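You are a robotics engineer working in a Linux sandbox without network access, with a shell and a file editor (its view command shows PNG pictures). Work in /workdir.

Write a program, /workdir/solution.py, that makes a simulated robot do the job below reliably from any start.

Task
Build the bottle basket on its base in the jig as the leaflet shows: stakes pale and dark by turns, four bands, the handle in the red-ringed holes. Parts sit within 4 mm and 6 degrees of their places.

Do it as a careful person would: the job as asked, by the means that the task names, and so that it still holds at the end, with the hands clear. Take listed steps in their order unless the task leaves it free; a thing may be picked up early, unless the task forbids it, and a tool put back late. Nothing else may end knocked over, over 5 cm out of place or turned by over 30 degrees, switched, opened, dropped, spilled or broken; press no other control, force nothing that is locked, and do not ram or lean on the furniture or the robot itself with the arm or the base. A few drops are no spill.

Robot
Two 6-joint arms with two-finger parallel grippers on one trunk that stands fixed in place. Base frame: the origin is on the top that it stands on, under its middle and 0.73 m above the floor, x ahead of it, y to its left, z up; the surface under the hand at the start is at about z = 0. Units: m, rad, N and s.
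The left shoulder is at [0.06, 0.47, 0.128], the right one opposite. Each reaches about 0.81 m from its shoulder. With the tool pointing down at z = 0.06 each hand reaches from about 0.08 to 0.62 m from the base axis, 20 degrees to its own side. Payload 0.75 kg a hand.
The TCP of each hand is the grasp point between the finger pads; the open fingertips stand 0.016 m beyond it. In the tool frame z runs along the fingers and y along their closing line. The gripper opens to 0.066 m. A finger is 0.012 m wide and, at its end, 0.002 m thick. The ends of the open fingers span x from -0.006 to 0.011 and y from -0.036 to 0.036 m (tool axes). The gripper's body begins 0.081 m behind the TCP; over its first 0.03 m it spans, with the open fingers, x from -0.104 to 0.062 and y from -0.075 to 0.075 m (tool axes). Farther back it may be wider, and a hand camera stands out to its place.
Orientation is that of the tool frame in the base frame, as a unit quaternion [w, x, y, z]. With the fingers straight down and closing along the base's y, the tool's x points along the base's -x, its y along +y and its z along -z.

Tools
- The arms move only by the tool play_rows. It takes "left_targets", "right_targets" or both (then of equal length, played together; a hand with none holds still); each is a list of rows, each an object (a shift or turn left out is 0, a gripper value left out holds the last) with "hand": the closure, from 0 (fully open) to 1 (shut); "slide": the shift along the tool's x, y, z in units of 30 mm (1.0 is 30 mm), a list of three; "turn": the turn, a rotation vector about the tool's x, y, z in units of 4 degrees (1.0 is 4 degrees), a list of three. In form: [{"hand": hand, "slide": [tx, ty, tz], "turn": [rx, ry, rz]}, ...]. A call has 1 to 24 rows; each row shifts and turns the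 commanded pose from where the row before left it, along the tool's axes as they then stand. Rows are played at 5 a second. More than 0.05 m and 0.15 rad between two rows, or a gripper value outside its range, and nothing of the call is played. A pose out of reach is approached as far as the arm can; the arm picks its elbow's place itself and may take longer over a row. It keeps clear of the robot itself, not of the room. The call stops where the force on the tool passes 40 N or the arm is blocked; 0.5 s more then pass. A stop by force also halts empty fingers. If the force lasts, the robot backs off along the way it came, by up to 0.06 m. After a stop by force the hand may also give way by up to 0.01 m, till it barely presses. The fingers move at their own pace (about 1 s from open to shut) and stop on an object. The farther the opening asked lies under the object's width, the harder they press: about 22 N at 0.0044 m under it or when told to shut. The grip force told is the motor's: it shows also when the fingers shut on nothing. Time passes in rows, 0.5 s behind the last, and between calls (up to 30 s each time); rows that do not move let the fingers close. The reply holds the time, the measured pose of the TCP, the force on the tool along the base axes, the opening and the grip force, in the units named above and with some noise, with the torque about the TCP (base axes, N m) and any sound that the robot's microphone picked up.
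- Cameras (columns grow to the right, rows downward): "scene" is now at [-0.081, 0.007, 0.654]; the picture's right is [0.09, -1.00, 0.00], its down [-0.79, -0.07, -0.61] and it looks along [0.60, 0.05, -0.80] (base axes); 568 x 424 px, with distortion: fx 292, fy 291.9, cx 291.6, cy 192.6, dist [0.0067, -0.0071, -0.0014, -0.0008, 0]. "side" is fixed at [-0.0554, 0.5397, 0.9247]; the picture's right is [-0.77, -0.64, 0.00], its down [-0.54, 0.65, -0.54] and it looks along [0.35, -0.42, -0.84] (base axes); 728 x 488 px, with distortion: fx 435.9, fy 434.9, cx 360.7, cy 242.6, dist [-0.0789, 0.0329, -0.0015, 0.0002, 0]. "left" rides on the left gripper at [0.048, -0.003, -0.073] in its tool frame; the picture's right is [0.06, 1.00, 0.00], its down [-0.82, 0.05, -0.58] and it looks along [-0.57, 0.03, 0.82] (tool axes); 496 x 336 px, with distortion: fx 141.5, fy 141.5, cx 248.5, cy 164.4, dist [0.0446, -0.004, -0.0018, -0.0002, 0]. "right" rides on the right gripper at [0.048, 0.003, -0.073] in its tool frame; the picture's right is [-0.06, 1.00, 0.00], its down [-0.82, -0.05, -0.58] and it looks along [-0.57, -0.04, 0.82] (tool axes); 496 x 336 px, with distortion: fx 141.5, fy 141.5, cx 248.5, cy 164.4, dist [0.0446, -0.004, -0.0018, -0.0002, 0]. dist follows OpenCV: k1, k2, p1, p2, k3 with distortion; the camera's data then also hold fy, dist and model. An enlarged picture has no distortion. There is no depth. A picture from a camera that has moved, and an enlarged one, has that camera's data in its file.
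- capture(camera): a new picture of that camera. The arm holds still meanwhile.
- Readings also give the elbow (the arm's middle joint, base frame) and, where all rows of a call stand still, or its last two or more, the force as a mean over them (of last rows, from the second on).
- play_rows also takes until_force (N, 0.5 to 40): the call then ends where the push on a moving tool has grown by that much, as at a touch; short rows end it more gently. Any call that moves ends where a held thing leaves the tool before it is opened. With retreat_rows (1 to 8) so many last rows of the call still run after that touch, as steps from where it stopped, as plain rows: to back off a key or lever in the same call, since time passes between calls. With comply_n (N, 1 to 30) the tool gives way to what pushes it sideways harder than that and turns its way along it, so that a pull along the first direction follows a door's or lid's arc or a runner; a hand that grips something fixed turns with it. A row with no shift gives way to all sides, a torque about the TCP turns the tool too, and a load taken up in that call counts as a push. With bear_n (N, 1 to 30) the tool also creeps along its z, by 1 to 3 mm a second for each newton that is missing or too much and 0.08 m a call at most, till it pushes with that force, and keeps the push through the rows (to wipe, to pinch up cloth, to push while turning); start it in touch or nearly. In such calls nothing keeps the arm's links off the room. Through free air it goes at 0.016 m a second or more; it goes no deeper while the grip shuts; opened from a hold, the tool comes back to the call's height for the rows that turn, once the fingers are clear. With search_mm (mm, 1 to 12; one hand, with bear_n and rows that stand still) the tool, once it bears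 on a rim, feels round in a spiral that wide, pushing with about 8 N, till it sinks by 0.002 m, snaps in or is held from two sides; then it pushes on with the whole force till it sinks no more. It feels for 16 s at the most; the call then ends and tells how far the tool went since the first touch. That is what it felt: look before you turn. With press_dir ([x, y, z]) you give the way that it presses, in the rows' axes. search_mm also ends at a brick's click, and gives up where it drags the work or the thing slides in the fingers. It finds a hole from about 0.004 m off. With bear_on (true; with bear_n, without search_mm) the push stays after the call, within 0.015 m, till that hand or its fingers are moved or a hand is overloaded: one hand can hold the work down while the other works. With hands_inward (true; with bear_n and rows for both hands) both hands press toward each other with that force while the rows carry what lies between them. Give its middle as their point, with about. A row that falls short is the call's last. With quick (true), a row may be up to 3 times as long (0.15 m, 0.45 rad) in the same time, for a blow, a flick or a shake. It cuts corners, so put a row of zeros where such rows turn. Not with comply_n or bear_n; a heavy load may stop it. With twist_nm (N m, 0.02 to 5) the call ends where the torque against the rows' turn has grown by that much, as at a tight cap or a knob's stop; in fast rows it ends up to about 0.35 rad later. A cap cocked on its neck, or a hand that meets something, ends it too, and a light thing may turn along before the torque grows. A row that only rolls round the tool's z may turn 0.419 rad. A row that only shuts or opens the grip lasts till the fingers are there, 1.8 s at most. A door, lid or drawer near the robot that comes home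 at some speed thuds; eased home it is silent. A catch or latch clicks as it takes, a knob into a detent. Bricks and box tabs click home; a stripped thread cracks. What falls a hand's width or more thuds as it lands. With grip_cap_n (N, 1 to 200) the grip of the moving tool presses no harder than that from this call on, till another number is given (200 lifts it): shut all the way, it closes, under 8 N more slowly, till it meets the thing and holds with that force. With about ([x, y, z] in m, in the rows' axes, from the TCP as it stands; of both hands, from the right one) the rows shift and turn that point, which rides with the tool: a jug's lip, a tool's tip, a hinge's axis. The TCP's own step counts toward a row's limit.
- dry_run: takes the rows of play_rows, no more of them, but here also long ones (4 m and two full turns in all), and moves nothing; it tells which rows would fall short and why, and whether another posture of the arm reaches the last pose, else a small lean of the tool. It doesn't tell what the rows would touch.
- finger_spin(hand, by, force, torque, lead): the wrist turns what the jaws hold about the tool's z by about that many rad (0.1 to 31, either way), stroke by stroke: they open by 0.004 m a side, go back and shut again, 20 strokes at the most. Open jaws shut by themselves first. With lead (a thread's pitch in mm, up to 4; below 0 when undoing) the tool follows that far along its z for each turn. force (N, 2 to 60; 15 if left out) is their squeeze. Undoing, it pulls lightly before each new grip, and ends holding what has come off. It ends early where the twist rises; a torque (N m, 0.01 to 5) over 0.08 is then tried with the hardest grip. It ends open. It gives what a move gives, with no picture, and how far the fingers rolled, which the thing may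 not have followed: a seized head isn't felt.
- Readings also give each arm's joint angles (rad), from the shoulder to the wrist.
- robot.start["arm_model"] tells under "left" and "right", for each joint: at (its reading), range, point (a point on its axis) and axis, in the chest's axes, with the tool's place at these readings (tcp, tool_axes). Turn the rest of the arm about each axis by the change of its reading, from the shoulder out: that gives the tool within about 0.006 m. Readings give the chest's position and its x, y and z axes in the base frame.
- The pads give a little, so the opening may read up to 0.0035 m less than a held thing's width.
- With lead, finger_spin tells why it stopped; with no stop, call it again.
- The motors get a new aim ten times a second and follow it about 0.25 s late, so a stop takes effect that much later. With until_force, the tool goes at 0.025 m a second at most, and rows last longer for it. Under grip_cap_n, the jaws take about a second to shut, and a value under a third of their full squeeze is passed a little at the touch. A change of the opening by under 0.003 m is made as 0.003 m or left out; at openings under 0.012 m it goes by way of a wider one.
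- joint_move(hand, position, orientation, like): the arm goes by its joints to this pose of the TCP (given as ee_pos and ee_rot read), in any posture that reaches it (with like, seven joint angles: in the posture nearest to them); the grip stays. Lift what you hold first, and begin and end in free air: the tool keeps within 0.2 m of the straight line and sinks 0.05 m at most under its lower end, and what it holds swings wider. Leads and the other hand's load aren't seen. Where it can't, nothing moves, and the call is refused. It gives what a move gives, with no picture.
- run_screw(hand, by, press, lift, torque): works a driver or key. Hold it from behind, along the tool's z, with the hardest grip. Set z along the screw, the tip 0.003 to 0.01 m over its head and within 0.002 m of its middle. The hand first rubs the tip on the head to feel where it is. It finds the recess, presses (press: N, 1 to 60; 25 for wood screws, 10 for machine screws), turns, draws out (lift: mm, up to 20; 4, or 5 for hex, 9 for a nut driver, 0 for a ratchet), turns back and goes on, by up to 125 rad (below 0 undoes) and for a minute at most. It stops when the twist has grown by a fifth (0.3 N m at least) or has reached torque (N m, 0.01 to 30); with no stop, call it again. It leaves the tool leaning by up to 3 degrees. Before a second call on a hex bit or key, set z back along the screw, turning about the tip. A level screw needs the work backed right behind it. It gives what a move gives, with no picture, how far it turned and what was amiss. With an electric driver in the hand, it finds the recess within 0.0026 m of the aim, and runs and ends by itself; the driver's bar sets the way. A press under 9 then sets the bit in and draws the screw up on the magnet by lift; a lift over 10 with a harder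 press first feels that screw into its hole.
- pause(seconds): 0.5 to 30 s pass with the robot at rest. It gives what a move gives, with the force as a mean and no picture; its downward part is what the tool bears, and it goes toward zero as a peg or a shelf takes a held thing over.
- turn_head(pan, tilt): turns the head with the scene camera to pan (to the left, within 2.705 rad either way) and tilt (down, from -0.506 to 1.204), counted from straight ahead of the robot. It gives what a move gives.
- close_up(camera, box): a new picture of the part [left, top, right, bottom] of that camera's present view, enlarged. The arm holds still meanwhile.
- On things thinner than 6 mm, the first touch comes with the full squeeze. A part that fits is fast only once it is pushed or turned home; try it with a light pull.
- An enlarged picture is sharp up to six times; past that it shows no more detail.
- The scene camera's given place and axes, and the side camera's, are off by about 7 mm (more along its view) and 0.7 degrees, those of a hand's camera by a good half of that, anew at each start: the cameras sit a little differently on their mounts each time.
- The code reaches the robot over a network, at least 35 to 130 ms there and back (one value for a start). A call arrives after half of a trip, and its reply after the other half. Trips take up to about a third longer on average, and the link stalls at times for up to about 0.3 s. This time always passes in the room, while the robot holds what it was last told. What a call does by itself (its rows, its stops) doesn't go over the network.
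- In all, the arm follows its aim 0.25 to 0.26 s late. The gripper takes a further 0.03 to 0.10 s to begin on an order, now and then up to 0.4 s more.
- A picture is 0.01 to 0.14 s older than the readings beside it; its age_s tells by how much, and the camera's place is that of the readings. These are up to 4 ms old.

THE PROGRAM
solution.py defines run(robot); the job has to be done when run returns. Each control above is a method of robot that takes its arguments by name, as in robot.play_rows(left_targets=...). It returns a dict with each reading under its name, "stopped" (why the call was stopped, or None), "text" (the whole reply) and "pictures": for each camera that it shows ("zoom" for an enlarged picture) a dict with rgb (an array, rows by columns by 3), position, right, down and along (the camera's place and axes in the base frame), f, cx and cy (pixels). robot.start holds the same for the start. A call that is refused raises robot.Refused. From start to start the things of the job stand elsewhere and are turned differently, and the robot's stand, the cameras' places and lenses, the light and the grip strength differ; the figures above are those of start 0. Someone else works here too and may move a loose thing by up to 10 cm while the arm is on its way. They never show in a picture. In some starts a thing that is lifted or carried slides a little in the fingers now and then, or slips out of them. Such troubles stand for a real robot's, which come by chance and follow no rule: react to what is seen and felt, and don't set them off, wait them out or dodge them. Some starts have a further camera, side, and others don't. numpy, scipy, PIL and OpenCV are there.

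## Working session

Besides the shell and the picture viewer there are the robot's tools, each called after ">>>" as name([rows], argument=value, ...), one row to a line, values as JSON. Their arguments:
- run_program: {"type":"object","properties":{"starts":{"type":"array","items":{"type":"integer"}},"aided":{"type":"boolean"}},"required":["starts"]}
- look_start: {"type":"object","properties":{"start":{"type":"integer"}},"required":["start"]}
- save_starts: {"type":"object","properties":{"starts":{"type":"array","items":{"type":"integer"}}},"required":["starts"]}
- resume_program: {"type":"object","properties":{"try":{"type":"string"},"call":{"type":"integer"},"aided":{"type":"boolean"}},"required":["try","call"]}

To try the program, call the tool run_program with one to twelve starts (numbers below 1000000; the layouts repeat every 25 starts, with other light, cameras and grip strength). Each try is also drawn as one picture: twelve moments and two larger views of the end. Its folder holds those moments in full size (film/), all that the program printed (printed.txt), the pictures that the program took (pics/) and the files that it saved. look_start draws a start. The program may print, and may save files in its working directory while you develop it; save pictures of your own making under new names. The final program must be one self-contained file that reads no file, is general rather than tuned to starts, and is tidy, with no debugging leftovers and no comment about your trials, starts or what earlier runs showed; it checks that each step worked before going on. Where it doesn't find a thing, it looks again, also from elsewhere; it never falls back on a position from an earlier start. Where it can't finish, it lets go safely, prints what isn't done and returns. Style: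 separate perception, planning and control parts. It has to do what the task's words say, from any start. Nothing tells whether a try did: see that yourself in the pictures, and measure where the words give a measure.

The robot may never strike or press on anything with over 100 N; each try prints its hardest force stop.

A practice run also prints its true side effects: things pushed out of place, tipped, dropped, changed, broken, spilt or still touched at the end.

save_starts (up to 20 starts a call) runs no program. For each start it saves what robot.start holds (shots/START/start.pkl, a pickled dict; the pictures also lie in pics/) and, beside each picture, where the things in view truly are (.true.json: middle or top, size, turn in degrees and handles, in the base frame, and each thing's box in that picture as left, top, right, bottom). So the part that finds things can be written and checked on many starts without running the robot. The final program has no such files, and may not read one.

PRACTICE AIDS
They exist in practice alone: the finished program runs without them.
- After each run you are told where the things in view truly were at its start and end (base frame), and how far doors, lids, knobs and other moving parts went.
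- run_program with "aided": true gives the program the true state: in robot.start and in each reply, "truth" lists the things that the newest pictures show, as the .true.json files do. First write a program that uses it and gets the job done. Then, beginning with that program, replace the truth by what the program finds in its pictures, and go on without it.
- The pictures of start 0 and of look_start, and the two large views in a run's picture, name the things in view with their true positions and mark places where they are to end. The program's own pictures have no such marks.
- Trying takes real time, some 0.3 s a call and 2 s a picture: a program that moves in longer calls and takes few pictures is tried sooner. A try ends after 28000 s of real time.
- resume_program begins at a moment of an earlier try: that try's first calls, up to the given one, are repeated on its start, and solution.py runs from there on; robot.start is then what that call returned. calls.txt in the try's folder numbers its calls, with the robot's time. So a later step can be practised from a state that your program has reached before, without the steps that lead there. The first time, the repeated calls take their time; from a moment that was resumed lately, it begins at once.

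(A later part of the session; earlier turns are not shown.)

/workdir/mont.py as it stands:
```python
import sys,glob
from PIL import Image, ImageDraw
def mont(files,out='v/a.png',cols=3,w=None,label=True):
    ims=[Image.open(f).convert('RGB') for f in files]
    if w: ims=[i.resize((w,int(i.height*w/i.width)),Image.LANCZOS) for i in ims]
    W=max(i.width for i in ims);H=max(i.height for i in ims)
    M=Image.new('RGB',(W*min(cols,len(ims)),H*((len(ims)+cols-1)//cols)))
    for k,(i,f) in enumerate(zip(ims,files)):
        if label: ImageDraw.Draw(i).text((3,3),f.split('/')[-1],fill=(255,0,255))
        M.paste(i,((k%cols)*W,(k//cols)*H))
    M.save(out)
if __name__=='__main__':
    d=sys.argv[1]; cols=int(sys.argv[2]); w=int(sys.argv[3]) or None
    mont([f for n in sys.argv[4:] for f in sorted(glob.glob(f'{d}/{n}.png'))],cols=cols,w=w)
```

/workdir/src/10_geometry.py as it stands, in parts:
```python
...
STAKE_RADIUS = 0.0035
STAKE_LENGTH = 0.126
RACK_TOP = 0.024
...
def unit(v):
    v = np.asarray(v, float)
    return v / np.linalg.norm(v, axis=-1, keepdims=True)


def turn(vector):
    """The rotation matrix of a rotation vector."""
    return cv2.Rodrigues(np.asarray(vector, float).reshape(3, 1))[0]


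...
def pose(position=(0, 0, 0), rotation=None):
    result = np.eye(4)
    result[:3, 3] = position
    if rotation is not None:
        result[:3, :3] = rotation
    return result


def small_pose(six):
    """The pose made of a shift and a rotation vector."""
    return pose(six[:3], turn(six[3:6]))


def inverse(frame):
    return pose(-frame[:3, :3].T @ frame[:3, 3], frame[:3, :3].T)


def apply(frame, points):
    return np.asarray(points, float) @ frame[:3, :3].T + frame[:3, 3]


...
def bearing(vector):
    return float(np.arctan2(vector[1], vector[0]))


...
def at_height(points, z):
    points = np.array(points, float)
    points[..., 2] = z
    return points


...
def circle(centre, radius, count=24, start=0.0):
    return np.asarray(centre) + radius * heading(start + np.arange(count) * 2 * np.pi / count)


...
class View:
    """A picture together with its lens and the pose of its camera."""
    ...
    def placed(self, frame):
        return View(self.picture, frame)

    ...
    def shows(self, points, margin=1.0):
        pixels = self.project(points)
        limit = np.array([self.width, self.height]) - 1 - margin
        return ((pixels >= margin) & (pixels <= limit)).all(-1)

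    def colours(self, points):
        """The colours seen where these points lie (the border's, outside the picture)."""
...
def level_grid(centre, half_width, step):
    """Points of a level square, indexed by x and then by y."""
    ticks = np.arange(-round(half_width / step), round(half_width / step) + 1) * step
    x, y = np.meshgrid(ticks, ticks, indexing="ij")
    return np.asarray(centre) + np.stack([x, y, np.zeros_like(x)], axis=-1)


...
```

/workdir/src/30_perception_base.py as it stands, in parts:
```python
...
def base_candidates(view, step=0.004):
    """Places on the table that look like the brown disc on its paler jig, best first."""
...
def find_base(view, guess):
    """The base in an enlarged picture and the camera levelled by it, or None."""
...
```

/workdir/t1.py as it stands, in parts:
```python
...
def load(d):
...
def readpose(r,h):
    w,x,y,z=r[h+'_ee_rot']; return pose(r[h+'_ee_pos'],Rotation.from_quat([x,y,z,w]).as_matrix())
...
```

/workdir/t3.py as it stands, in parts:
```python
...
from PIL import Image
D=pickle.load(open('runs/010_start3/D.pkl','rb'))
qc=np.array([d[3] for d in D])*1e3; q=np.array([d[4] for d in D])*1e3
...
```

View /workdir/v/b.png

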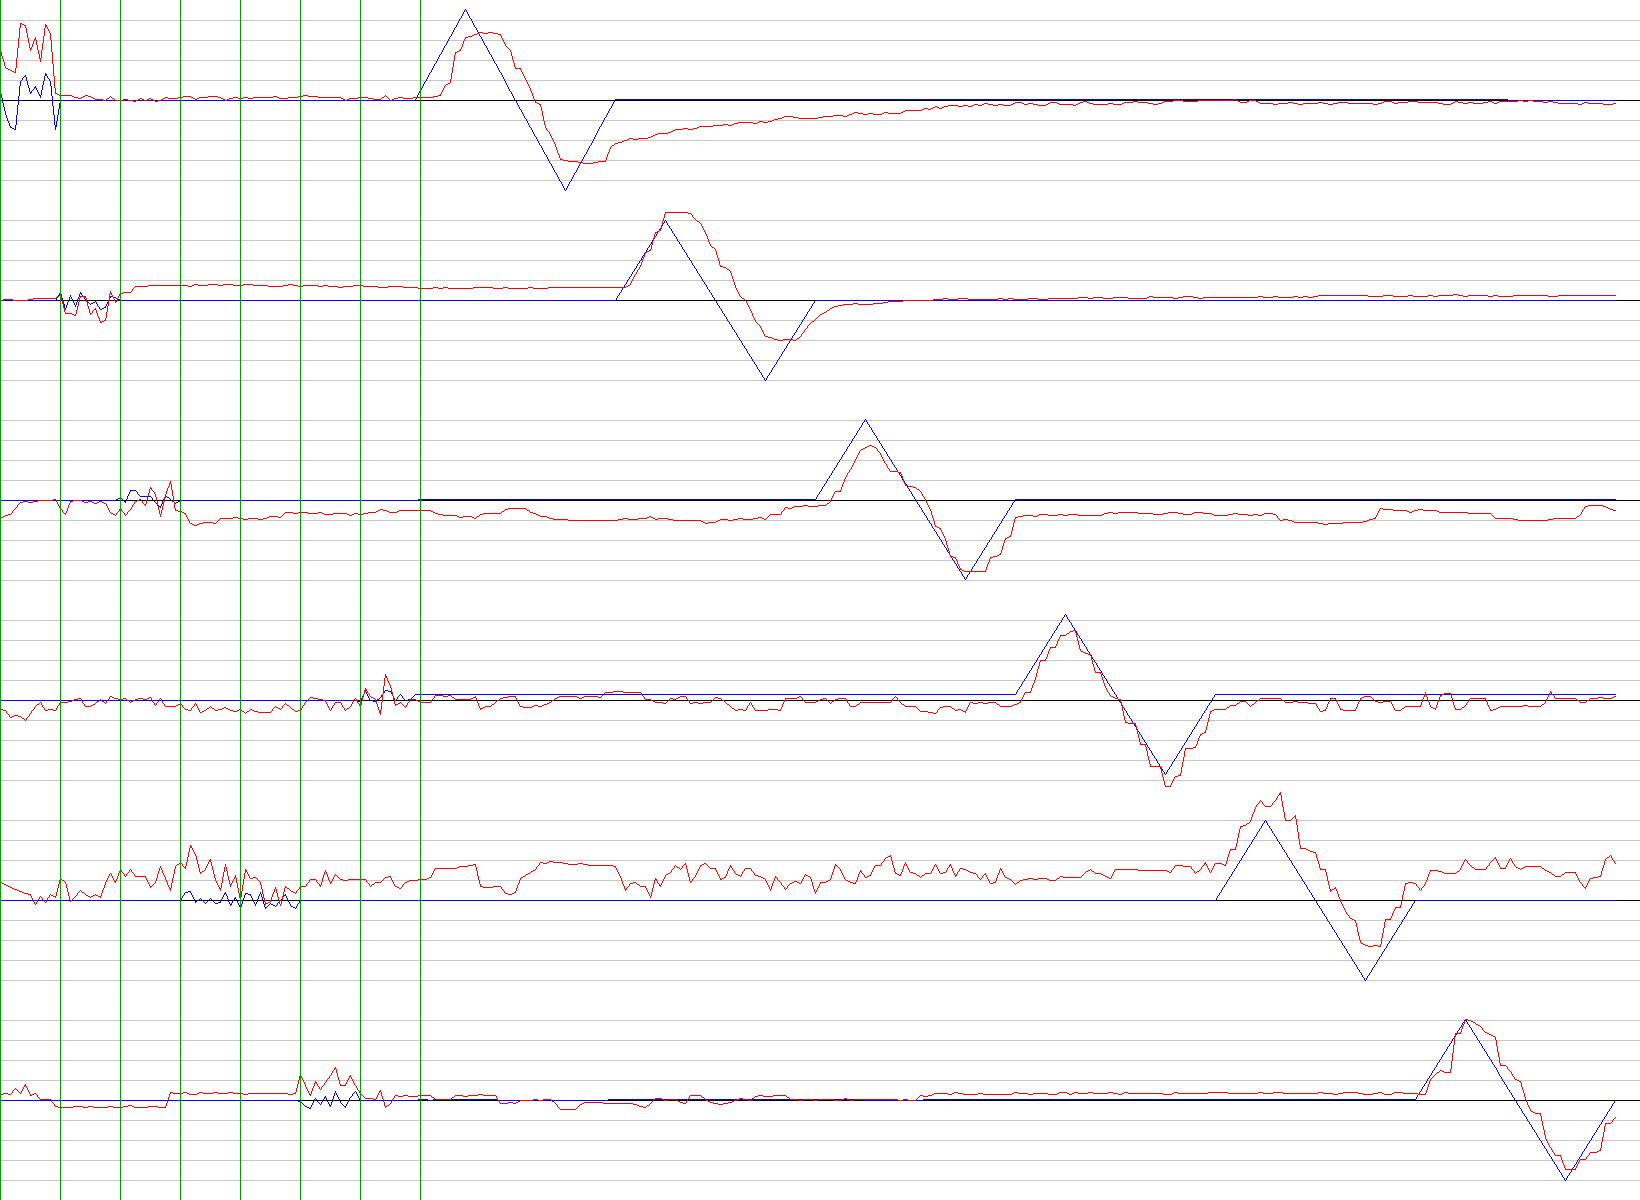

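View /workdir/v/a.png

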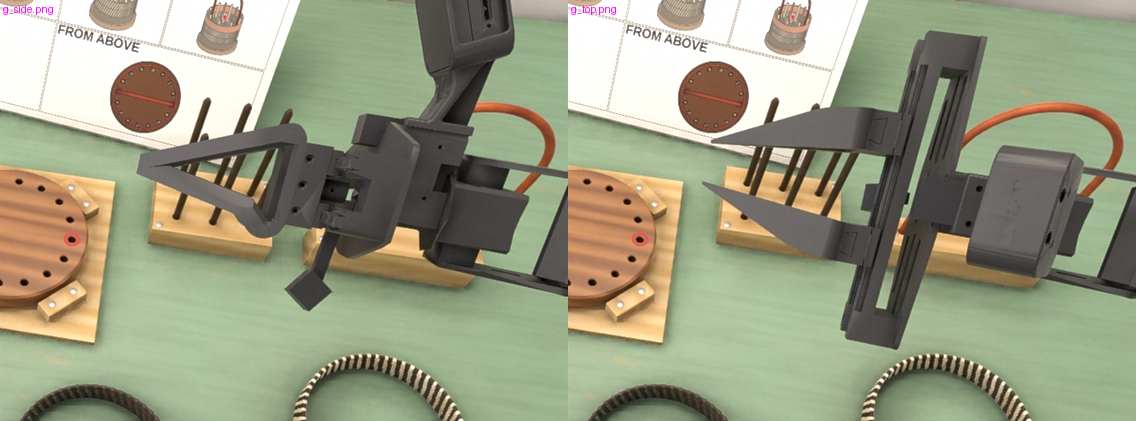

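```bash
cd /workdir && cat > t4.py <<'E'
from t1 import *
P=load('runs/010_start3'); out=[]
for name,ax in (('g_side',0),('g_top',1)):
    p=P[name]; v=View(p); T=readpose(p['read'],'right'); print(p['read']['right_opening'])
    z=np.arange(0.03,-0.22,-0.00025); a=np.arange(-0.12,0.09,0.00025); A,Z=np.meshgrid(a,z,indexing='ij'); G=np.zeros(A.shape+(3,)); G[...,ax]=A; G[...,2]=Z
    if ax==0: G[...,1]=0.012*np.sign((inverse(T)@np.r_[v.eye,1])[1])
    im=(255*(v.colours(apply(T,G))/255)**0.7).astype(np.uint8).copy()
    for k in range(-12,10): 
        y=int((k*0.01+0.12)/0.00025); cv2.line(im,(0,y),(im.shape[1],y),(0,255,255) if k else (255,0,0),1); cv2.putText(im,str(k*10),(0,y),0,0.4,(255,0,255))
    for k in range(-22,4):
        y=int((0.03-k*0.01)/0.00025); cv2.line(im,(y,0),(y,im.shape[0]),(0,255,255) if k else (255,0,0),1); cv2.putText(im,str(k*10),(y,10),0,0.4,(255,0,255))
    out.append(im)
cv2.imwrite('v/a.png',np.hstack(out)[...,::-1])
E
python3 t4.py
```

```text
0.0202
0.0202
```

View /workdir/v/a.png

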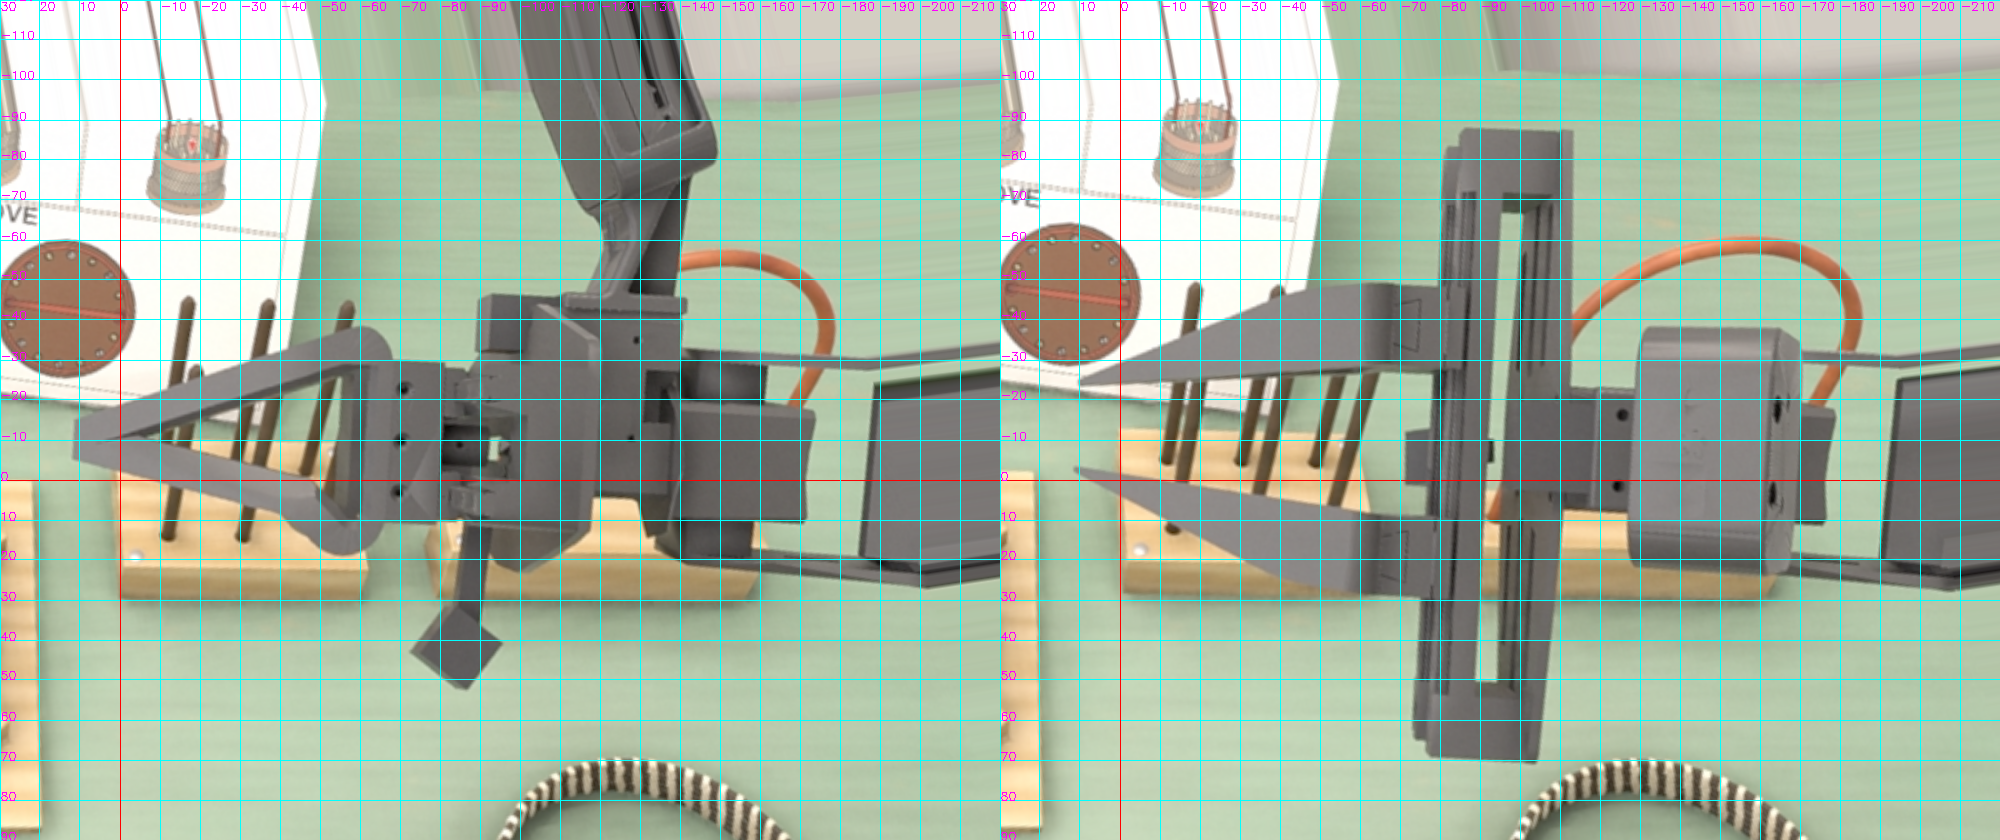

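```bash
cd /workdir && python3 - <<'E'
import pickle,json,glob
L=pickle.load(open('runs/008_start1/log.pkl','rb'))
for tag,r,cmd,pics in L[:5]:
    print(tag,r.get('stopped'),repr(r.get('text'))[:900]); print()
    for k,v in pics.items(): print(k,v)
print(L[5][3]); print(L[7][3])
E
ls runs/008_start1/pics | head; head -c 900 runs/008_start1/calls.txt; df -h /workdir | tail -1; du -sh runs
```

```text
mv None "clock: 0.8\nleft_ee_pos: [0.3488, 0.0435, 0.2339]\nleft_ee_rot: [-0.011, 0.004, 1.0, 0.015]\nleft_contact_force: [-0.6, 1.5, -0.5]\nleft_moment: [0.1, 0.03, 0.0]\nleft_opening: 0.0659\nleft_gripper_force: 0.1\nleft_joint angles: [0.976, 0.799, 0.0, 0.29, 0.002, 2.091, 0.967]\nleft_elbow: [0.2041, 0.2578, 0.294]\nleft hand out of reach, approached as far as the arm can: row 1 (row 1: the arm is stretched; short by 0.005 m and 0.0 rad)\nright_ee_pos: [0.3461, -0.2341, 0.2193]\nright_ee_rot: [-0.007, -0.003, 1.0, -0.004]\nright_contact_force: [0.1, 0.9, 0.7]\nright_moment: [-0.06, 0.01, 0.0]\nright_opening: 0.0659\nright_gripper_force: 0.1\nright_joint angles: [0.689, 0.049, 0.0, 1.541, 0.002, 1.569, 0.682]\nright_elbow: [0.1169, -0.4231, 0.4249]\nleft joints allow a turn about the tool's z of: [4.014, -2.094]\nchest position: [0.0001, -0.0002, 0.128]\nchest axes: [[1.0, 0.0, 0.0], [0.0, 1

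mv None "clock: 4.2\nleft_ee_pos: [0.3005, 0.4023, 0.2514]\nleft_ee_rot: [0.175, 0.135, 0.975, -0.034]\nleft_contact_force: [3.6, -2.0, 2.8]\nleft_moment: [0.02, 0.05, 0.07]\nleft_opening: 0.0659\nleft_gripper_force: 0.1\nleft_joint angles: [0.253, -0.595, 0.0, 2.07, 0.028, 1.309, -0.026]\nleft_elbow: [-0.0549, 0.5001, 0.4099]\nright_ee_pos: [0.346, -0.2341, 0.2192]\nright_ee_rot: [-0.007, -0.003, 1.0, -0.004]\nright_contact_force: [0.4, 0.3, -0.6]\nright_moment: [-0.03, 0.03, 0.02]\nright_opening: 0.0659\nright_gripper_force: 0.1\nright_joint angles: [0.689, 0.049, 0.0, 1.541, 0.002, 1.567, 0.682]\nright_elbow: [0.1169, -0.4231, 0.4249]\nleft joints allow a turn about the tool's z of: [2.967, -2.967]\nchest position: [0.0001, -0.0002, 0.128]\nchest axes: [[1.0, 0.0, 0.0], [0.0, 1.0, 0.0], [0.0, 0.0, 1.0]]\nhead pan, tilt: [-0.052, 0.915]"

mv None "clock: 5.1\nleft_ee_pos: [0.3, 0.4018, 0.2511]\nleft_ee_rot: [0.175, 0.135, 0.975, -0.035]\nleft_contact_force: [3.0, -1.6, 3.6]\nleft_moment: [0.08, 0.06, 0.08]\nleft_opening: 0.0659\nleft_gripper_force: 0.1\nleft_joint angles: [0.251, -0.595, 0.0, 2.072, 0.031, 1.309, -0.028]\nleft_elbow: [-0.0549, 0.5001, 0.4099]\nright_ee_pos: [0.3446, -0.2352, 0.269]\nright_ee_rot: [-0.009, -0.003, 1.0, -0.005]\nright_contact_force: [-3.7, -3.8, -4.0]\nright_moment: [-0.01, -0.04, 0.08]\nright_opening: 0.0659\nright_gripper_force: 0.0\nright_joint angles: [0.689, 0.056, 0.0, 1.367, 0.002, 1.74, 0.682]\nright_elbow: [0.119, -0.4219, 0.424]\nright joints allow a turn about the tool's z of: [2.269, -3.665]\nchest position: [0.0001, -0.0002, 0.128]\nchest axes: [[1.0, 0.0, 0.0], [0.0, 1.0, 0.0], [0.0, 0.0, 1.0]]\nhead pan, tilt: [-0.052, 0.915]"

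mv None "clock: 6.7\nleft_ee_pos: [0.2998, 0.4018, 0.2506]\nleft_ee_rot: [0.175, 0.136, 0.975, -0.036]\nleft_contact_force: [3.7, -1.0, 2.1]\nleft_moment: [0.06, 0.13, 0.07]\nleft_opening: 0.0659\nleft_gripper_force: 0.1\nleft_joint angles: [0.251, -0.597, 0.0, 2.073, 0.031, 1.309, -0.03]\nleft_elbow: [-0.0549, 0.5001, 0.4099]\nright_ee_pos: [0.3213, -0.3597, 0.3008]\nright_ee_rot: [0.167, -0.193, 0.966, 0.036]\nright_contact_force: [2.7, 1.8, 3.6]\nright_moment: [-0.01, 0.04, -0.11]\nright_opening: 0.0659\nright_gripper_force: 0.0\nright_joint angles: [0.398, -0.449, 0.0, 1.801, 0.005, 1.447, 0.002]\nright_elbow: [-0.0111, -0.5, 0.424]\nright joints allow a turn about the tool's z of: [2.967, -2.967]\nchest position: [0.0001, -0.0002, 0.128]\nchest axes: [[1.0, 0.0, 0.0], [0.0, 1.0, 0.0], [0.0, 0.0, 1.0]]\nhead pan, tilt: [-0.052, 0.915]"

scene_full None 'taken'

scene {'position': array([-0.0804, -0.0041,  0.6545]), 'right': array([-0.052 , -0.9986,  0.    ]), 'down': array([-0.7915,  0.0412, -0.6097]), 'along': array([ 0.6089, -0.0317, -0.7926]), 'f': 265.4, 'cx': 291.6, 'cy': 192.6, 'fy': 265.3, 'dist': array([ 0.0067, -0.0071, -0.0014, -0.0008,  0.    ]), 'model': 'radial', 'age_s': 0.039}
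{'zoom': {'position': array([-0.0804, -0.0041,  0.6545]), 'right': array([-0.052 , -0.9986,  0.    ]), 'down': array([-0.7915,  0.0412, -0.6097]), 'along': array([ 0.6089, -0.0317, -0.7926]), 'f': 1776.5, 'cx': 253.2, 'cy': 115.6, 'age_s': 0.039}}
{}
000_left.json
000_left.png
000_right.json
000_right.png
000_scene.json
000_scene.png
000_side.json
000_side.png
006_scene.json
006_scene.png
1 0.8 s play_rows
2 4.2 s play_rows
3 5.1 s play_rows
4 6.7 s play_rows
5 6.8 s capture
6 6.9 s close_up
7 9.4 s play_rows
8 10.8 s play_rows
9 10.8 s close_up
10 12.6 s play_rows
11 12.7 s close_up
12 14.9 s play_rows
13 15.0 s close_up
14 16.2 s play_rows
15 16.3 s close_up
16 18.7 s play_rows
17 18.8 s close_up
18 20.6 s play_rows
19 20.7 s close_up
20 22.6 s play_rows
21 22.6 s close_up
22 24.7 s play_rows
23 24.8 s close_up
24 27.2 s play_rows
25 27.3 s close_up
26 29.7 s play_rows
27 29.8 s close_up
28 32.0 s play_rows
29 32.1 s close_up
30 33.5 s play_rows
31 33.5 s close_up
32 34.9 s play_rows
33 35.0 s close_up
34 37.2 s play_rows
35 37.3 s close_up
36 39.3 s play_rows
37 39.4 s close_up
38 41.2 s play_rows
39 41.2 s close_up
40 43.1 s play_rows
41 43.2 s close_up
42 44.7 s play_rows
43 44.8 s close_up
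44 46.8 s play_rows
45 46.9 s close_up
46 48.5 s play_rows
47 48.6 s close_up/dev/vda        252G  1.7G   80G   3% /
235M	runs
```

```bash
cd /workdir && cat > src/32_perception_rods.py <<'E'


# ======================================================================================
# Perception: rods (stakes and the handle's legs)
# ======================================================================================

@dataclass
class Sighting:
    """A point of a part, given in the part's frame, was seen to lie on a plane."""
    point: np.ndarray
    through: np.ndarray
    normal: np.ndarray
    noise: float


def fit_part(guess, spread, sightings):
    """The pose near the guess that best explains the sightings, and the misfit in sigmas."""
    def errors(x):
        frame = guess @ small_pose(x)
        return np.r_[x / spread, [(apply(frame, s.point) - s.through) @ s.normal / s.noise
                                  for s in sightings]]
    fit = least_squares(errors, np.zeros(6), x_scale=0.001)
    return guess @ small_pose(fit.x), float(np.linalg.norm(fit.fun))


def slopes(view, grid, axis, step):
    """The change of log colour per millimetre along one axis of a grid of points."""
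    image = np.log(view.colours(grid) + 12)
    return ndimage.gaussian_filter1d(image, 0.00025 / step, axis=axis, order=1) * 0.001 / step


def edge_score(slope):
    """From 0 for no edge towards 1 for a strong one."""
    strength = np.linalg.norm(slope, axis=-1)
    return strength / (strength + 0.2)


def ticks_within(reach, step):
    return np.arange(-round(reach / step), round(reach / step) + 1) * step


def sight_rod(view, frame, ends, slack, radius=STAKE_RADIUS, step=0.0001):
    """Traces a rod between two points of its axis, each of which may be off by its slack.

    Returns the two sightings and how clearly both flanks showed, from 0 to 1.
    """
    start, end = apply(frame, ends)
    across = unit(np.cross(end - start, start - view.eye))
    shares = np.linspace(0, 1, 40)
    shares = shares[view.shows(start + shares[:, None] * (end - start), margin=3)]
    if len(shares) < 15:
        return [], 0.0
    offsets = ticks_within(max(slack) + radius + 0.001, step)
    strip = start + shares[:, None, None] * (end - start) + offsets[:, None] * across
    edges = edge_score(slopes(view, strip, 1, step))
    width = round(radius / step)
    one, other = np.roll(edges, width, axis=1), np.roll(edges, -width, axis=1)
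    flanks = (one + other + 2 * np.minimum(one, other)) / 4 - 0.5 * edges
    first, last = np.meshgrid(*[ticks_within(s, step) for s in slack], indexing="ij")
    columns = np.round((first[..., None] + shares * (last - first)[..., None] - offsets[0]) / step)
    score = flanks[np.arange(len(shares)), columns.astype(int)].mean(-1)
    best = np.unravel_index(score.argmax(), score.shape)
    seen = np.array([start + first[best] * across, end + last[best] * across])
    normal = unit(np.cross(*(seen - view.eye)))
    return [Sighting(point, view.eye, normal, 0.0002) for point in ends], float(score[best])


def end_outline(sine, radius):
    """Points and normals round a rod's tapered end, whose axis meets the view at this sine."""
    cosine = np.sqrt(max(1 - sine * sine, 0.01))
    angles = np.linspace(-np.pi / 2, np.pi / 2, 61)
    normals = np.stack([np.cos(angles), np.sin(angles)], axis=1)
    ellipse = unit(normals * (cosine, 1)) * (cosine, 1)
    rings = np.array([(radius - TAPER_WIDTH) * ellipse, radius * ellipse - (TAPER_LENGTH * sine, 0)])
    points = rings[(rings * normals).sum(-1).argmax(0), np.arange(len(angles))]
    points = np.vstack([points[0] - (0.002, 0), points, points[-1] - (0.002, 0)])
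    lengths = np.r_[0, np.cumsum(np.linalg.norm(np.diff(points, axis=0), axis=1) + 1e-9)]
    stations = np.linspace(0, lengths[-1], 33)
    points = np.stack([np.interp(stations, lengths, column) for column in points.T], axis=1)
    return points, unit(np.gradient(points, axis=0))[:, ::-1] * (1, -1)


def sight_end(view, frame, end, outward, slack, radius=STAKE_RADIUS, step=0.0001):
    """Finds where a traced rod ends. Returns the sighting and how clearly it showed."""
    centre, axis = apply(frame, end), frame[:3, :3] @ outward
    ray = unit(centre - view.eye)
    across = unit(np.cross(axis, ray))
    along = np.cross(ray, across)
    lengths, widths = ticks_within(slack + 0.012, step), ticks_within(radius + 0.001, step)
    grid = centre + lengths[:, None, None] * along + widths[:, None] * across
    lengthwise, crosswise = slopes(view, grid, 0, step), slopes(view, grid, 1, step)
    shifts = ticks_within(slack, step)

    def edges_at(points, normals):
        rows = np.round((shifts[:, None] + points[:, 0] - lengths[0]) / step).astype(int)
        columns = np.round((points[:, 1] - widths[0]) / step).astype(int)
        return edge_score(lengthwise[rows, columns] * normals[:, :1]
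                          + crosswise[rows, columns] * normals[:, 1:])

    inside = np.stack([np.arange(-0.011, -0.004, 0.0003), np.zeros(24)], axis=1)
    score = edges_at(*end_outline(axis @ along, radius)).mean(1) \
        - 0.5 * edges_at(inside, np.tile([1.0, 0.0], (len(inside), 1))).max(1)
    score[~view.shows(centre + (shifts[:, None] + 0.002) * along)] = 0.0
    seen = centre + shifts[score.argmax()] * along
    return [Sighting(end, view.eye, unit(np.cross(seen - view.eye, across)), 0.0003)], float(score.max())
E
sed -i 's/^STAKE_LENGTH = 0.126/STAKE_LENGTH = 0.126\nTAPER_LENGTH = 0.004\nTAPER_WIDTH = 0.0015/' src/10_geometry.py
cat > t5.py <<'E'
import glob
from t1 import *
exec(open('src/32_perception_rods.py').read())
def endpic(view,frame,end,outward,radius=STAKE_RADIUS,step=0.00008):
    centre, axis = apply(frame, end), frame[:3, :3] @ outward
    ray = unit(centre - view.eye); across = unit(np.cross(axis, ray)); along = np.cross(ray, across)
    L,W=ticks_within(0.012,step),ticks_within(0.007,step)
    im=(255*(view.colours(centre+L[:,None,None]*along+W[:,None]*across)/255)**0.7).astype(np.uint8).copy()
    for p in end_outline(axis@along,radius)[0]: cv2.circle(im,(int((p[1]-W[0])/step+.5),int((p[0]-L[0])/step+.5)),1,(0,255,255),-1)
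    return im
if __name__=='__main__':
    P=load('runs/005_start0'); out=[]; Z=np.array([0,0,1.])
    for name,top,which in [('pre_z',[0.40,-0.091,0.132],'t'),('at_z',[0.40,-0.091,0.132],'t'),('up_z',[0.402,-0.091,0.17],'tb'),('hov_z',[0.397,0.02,0.162],'b'),('hov_sc',[0.397,0.02,0.162],'b'),('at_sc',[0.40,-0.125,0.132],'')]:
        v=View(P[name]); F=pose(top); ends=np.array([[0,0,-0.03],[0,0,-0.10]]) if 'hov' not in name else np.array([[0,0,-0.08],[0,0,-0.115]])
        s,c=sight_rod(v,F,ends,(0.012,0.012)); F,m=fit_part(F,np.r_[[0.01]*3,[0.1]*3],s); print(name,c,F[:3,3],F[:3,2])
        for w in which:
            e,o=(Z*0,Z) if w=='t' else (-Z*STAKE_LENGTH,-Z)
            s2,c=sight_end(v,F,e,o,0.012); G,m=fit_part(F,np.r_[[0.01]*3,[0.1]*3],s+s2); print('  ',w,c,G[:3,3]); out.append(endpic(v,G,e,o))
    cv2.imwrite('v/a.png',np.hstack(out)[...,::-1])
E
python3 t5.py
```

```text
pre_z 0.6770095825195312 [ 0.3997 -0.0907  0.132 ] [ 0.0081 -0.008   0.9999]
   t 0.6363961078831323 [ 0.401  -0.0896  0.134 ]
at_z 0.7073098421096802 [ 0.3995 -0.0905  0.132 ] [ 0.0031 -0.0029  1.    ]
   t 0.7129804559945434 [ 0.4    -0.0901  0.1338]
up_z 0.6251482963562012 [ 0.4017 -0.0907  0.17  ] [ 0.0051 -0.005   1.    ]
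   t 0.6481397025208006 [ 0.4034 -0.089   0.1773]
   b 0.6708984935930807 [ 0.4043 -0.0879  0.1722]
hov_z 0.534410297870636 [0.3919 0.0229 0.1613] [-0.097   0.0553  0.9938]
   b 0.37952617650199916 [0.3897 0.0188 0.1594]
hov_sc 0.6911976933479309 [0.397  0.0179 0.162 ] [-0.     -0.0226  0.9997]
   b 0.6407911213223723 [0.3983 0.0179 0.1629]
at_sc 0.7353920936584473 [ 0.3968 -0.1337  0.1314] [-0.0238 -0.0636  0.9977]
```

View /workdir/v/a.png

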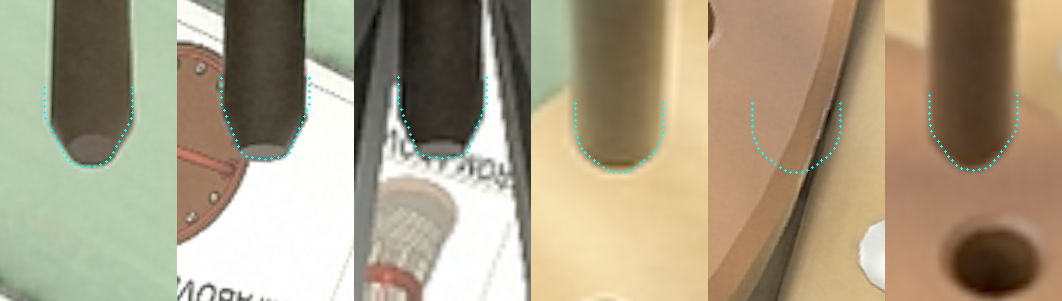

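```bash
cd /workdir && cat >> src/32_perception_rods.py <<'E'


SHADES = {
    "dark": lambda colours: -np.log(colours.sum(-1) + 30),
    "pale": lambda colours: np.log(colours[..., 0] + 10),
    "handle": redness,
}


def upright_score(view, grid, shade, heights):
    """For each place of a level grid, how much it looks as if a rod of this shade stood there."""
    aside = 1.8 * STAKE_RADIUS * unit(np.cross(UP, grid - view.eye))
    total = 0.0
    for z in heights:
        points = at_height(grid, z)
        middle, left, right = (SHADES[shade](view.colours(points + k * aside)) for k in (0, -1, 1))
        total = total + np.clip((middle - np.maximum(left, right)) / 0.25, 0, 1) * view.shows(points)
    return total / len(heights)


def match_pattern(score, grid, pattern, angles):
    """The places, in a rigid level pattern, with the best mean score, and that score."""
    step = grid[1, 0, 0] - grid[0, 0, 0]
    best = (-np.inf, None)
    for angle in angles:
        offsets = pattern @ turn(angle * UP).T
        total = sum(ndimage.shift(score, -np.round(offset[:2] / step), order=0) for offset in offsets)
        peak = np.unravel_index(total.argmax(), total.shape)
        if total[peak] > best[0]:
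            best = (total[peak], grid[peak] + offsets)
    return best[1], best[0] / len(pattern)


def find_uprights(view, centre, reach, step, shade):
    """The feet of the stakes in a rack, or of the handle in its block, and a score."""
    grid = level_grid(at_height(centre, 0.0), reach, step)
    low, high, beyond = UPRIGHT_HEIGHTS[shade]
    score = upright_score(view, grid, shade, np.linspace(low, high, 9)) \
        - 0.4 * upright_score(view, grid, shade, beyond)
    score = ndimage.uniform_filter(ndimage.maximum_filter(score, size=2 if step > 0.002 else 3), size=3)
    return match_pattern(score, grid, UPRIGHT_PATTERNS[shade], np.radians(np.arange(-90, 90, 3)))
E
python3 - <<'E'
s=open('/workdir/src/32_perception_rods.py').read()
s=s.replace('''    "handle": redness,
}
''','''    "handle": redness,
}
UPRIGHT_HEIGHTS = {             # from and to which height a rod shows, and where it must not
    "dark": (0.032, 0.128, (0.006, 0.016, 0.139, 0.148)),
    "pale": (0.050, 0.128, (0.139, 0.148)),
    "handle": (0.040, 0.130, (0.015, 0.026)),
}
UPRIGHT_PATTERNS = {
    "dark": np.array([(x, y, 0) for x in (-0.5, 0.5) for y in (-1, 0, 1)]) * (*RACK_PITCH, 0),
    "pale": np.array([(x, y, 0) for x in (-0.5, 0.5) for y in (-1.5, -0.5, 0.5, 1.5)]) * (*RACK_PITCH, 0),
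    "handle": np.array([(0, -HOLE_CIRCLE, 0), (0, HOLE_CIRCLE, 0)]),
}
''')
open('/workdir/src/32_perception_rods.py','w').write(s)
E
cat > t6.py <<'E'
from t1 import *
exec(open('src/32_perception_rods.py').read())
for s in (1,3,6,16):
    d=f'runs/008_start{s}'; P=load(d); v=View(P['scene_full']); c=base_candidates(v); base,sv=find_base(View(P['sc_base']),c[0]); v=v.placed(sv.frame)
    Bc,am=pickle.load(open(d+'/B.pkl','rb'))
    for sh in ('dark','pale','handle'):
        t=time.time(); f,sc=find_uprights(v,base.centre,0.45,0.003,sh); print(s,sh,f.mean(0)-base.centre,np.degrees(bearing(f[1]-f[0])),round(sc,2),round(time.time()-t,2))
E
python3 t6.py
```

```text
1 dark [ 0.066 -0.183 -0.026] 90.0 0.93 0.69
1 pale [ 0.075 -0.204 -0.026] 65.99999999999997 0.45 0.69
1 handle [ 0.048 -0.348 -0.026] 90.0 0.91 0.44
3 dark [ 0.066 -0.183 -0.026] 90.0 0.78 0.55
3 pale [ 0.102 -0.21  -0.026] 159.0 0.34 0.53
3 handle [ 0.048 -0.348 -0.026] 86.99999999999999 0.86 0.31
6 dark [ 0.066 -0.183 -0.026] 90.0 0.9 0.55
6 pale [ 0.069 -0.201 -0.026] 72.00000000000003 0.41 0.54
6 handle [ 0.048 -0.348 -0.026] 90.0 0.89 0.32
16 dark [ 0.066 -0.183 -0.026] 90.0 0.92 0.54
16 pale [ 0.072  0.204 -0.026] 90.0 0.38 0.6
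16 handle [ 0.045 -0.345 -0.026] 90.0 0.91 0.3
```

```bash
cd /workdir && python3 - <<'E'
from mont import mont
mont([f'runs/008_start{s}/scene_full.png' for s in (1,3,6,16)],cols=2,w=850)
E
```

```text
(no output)
```

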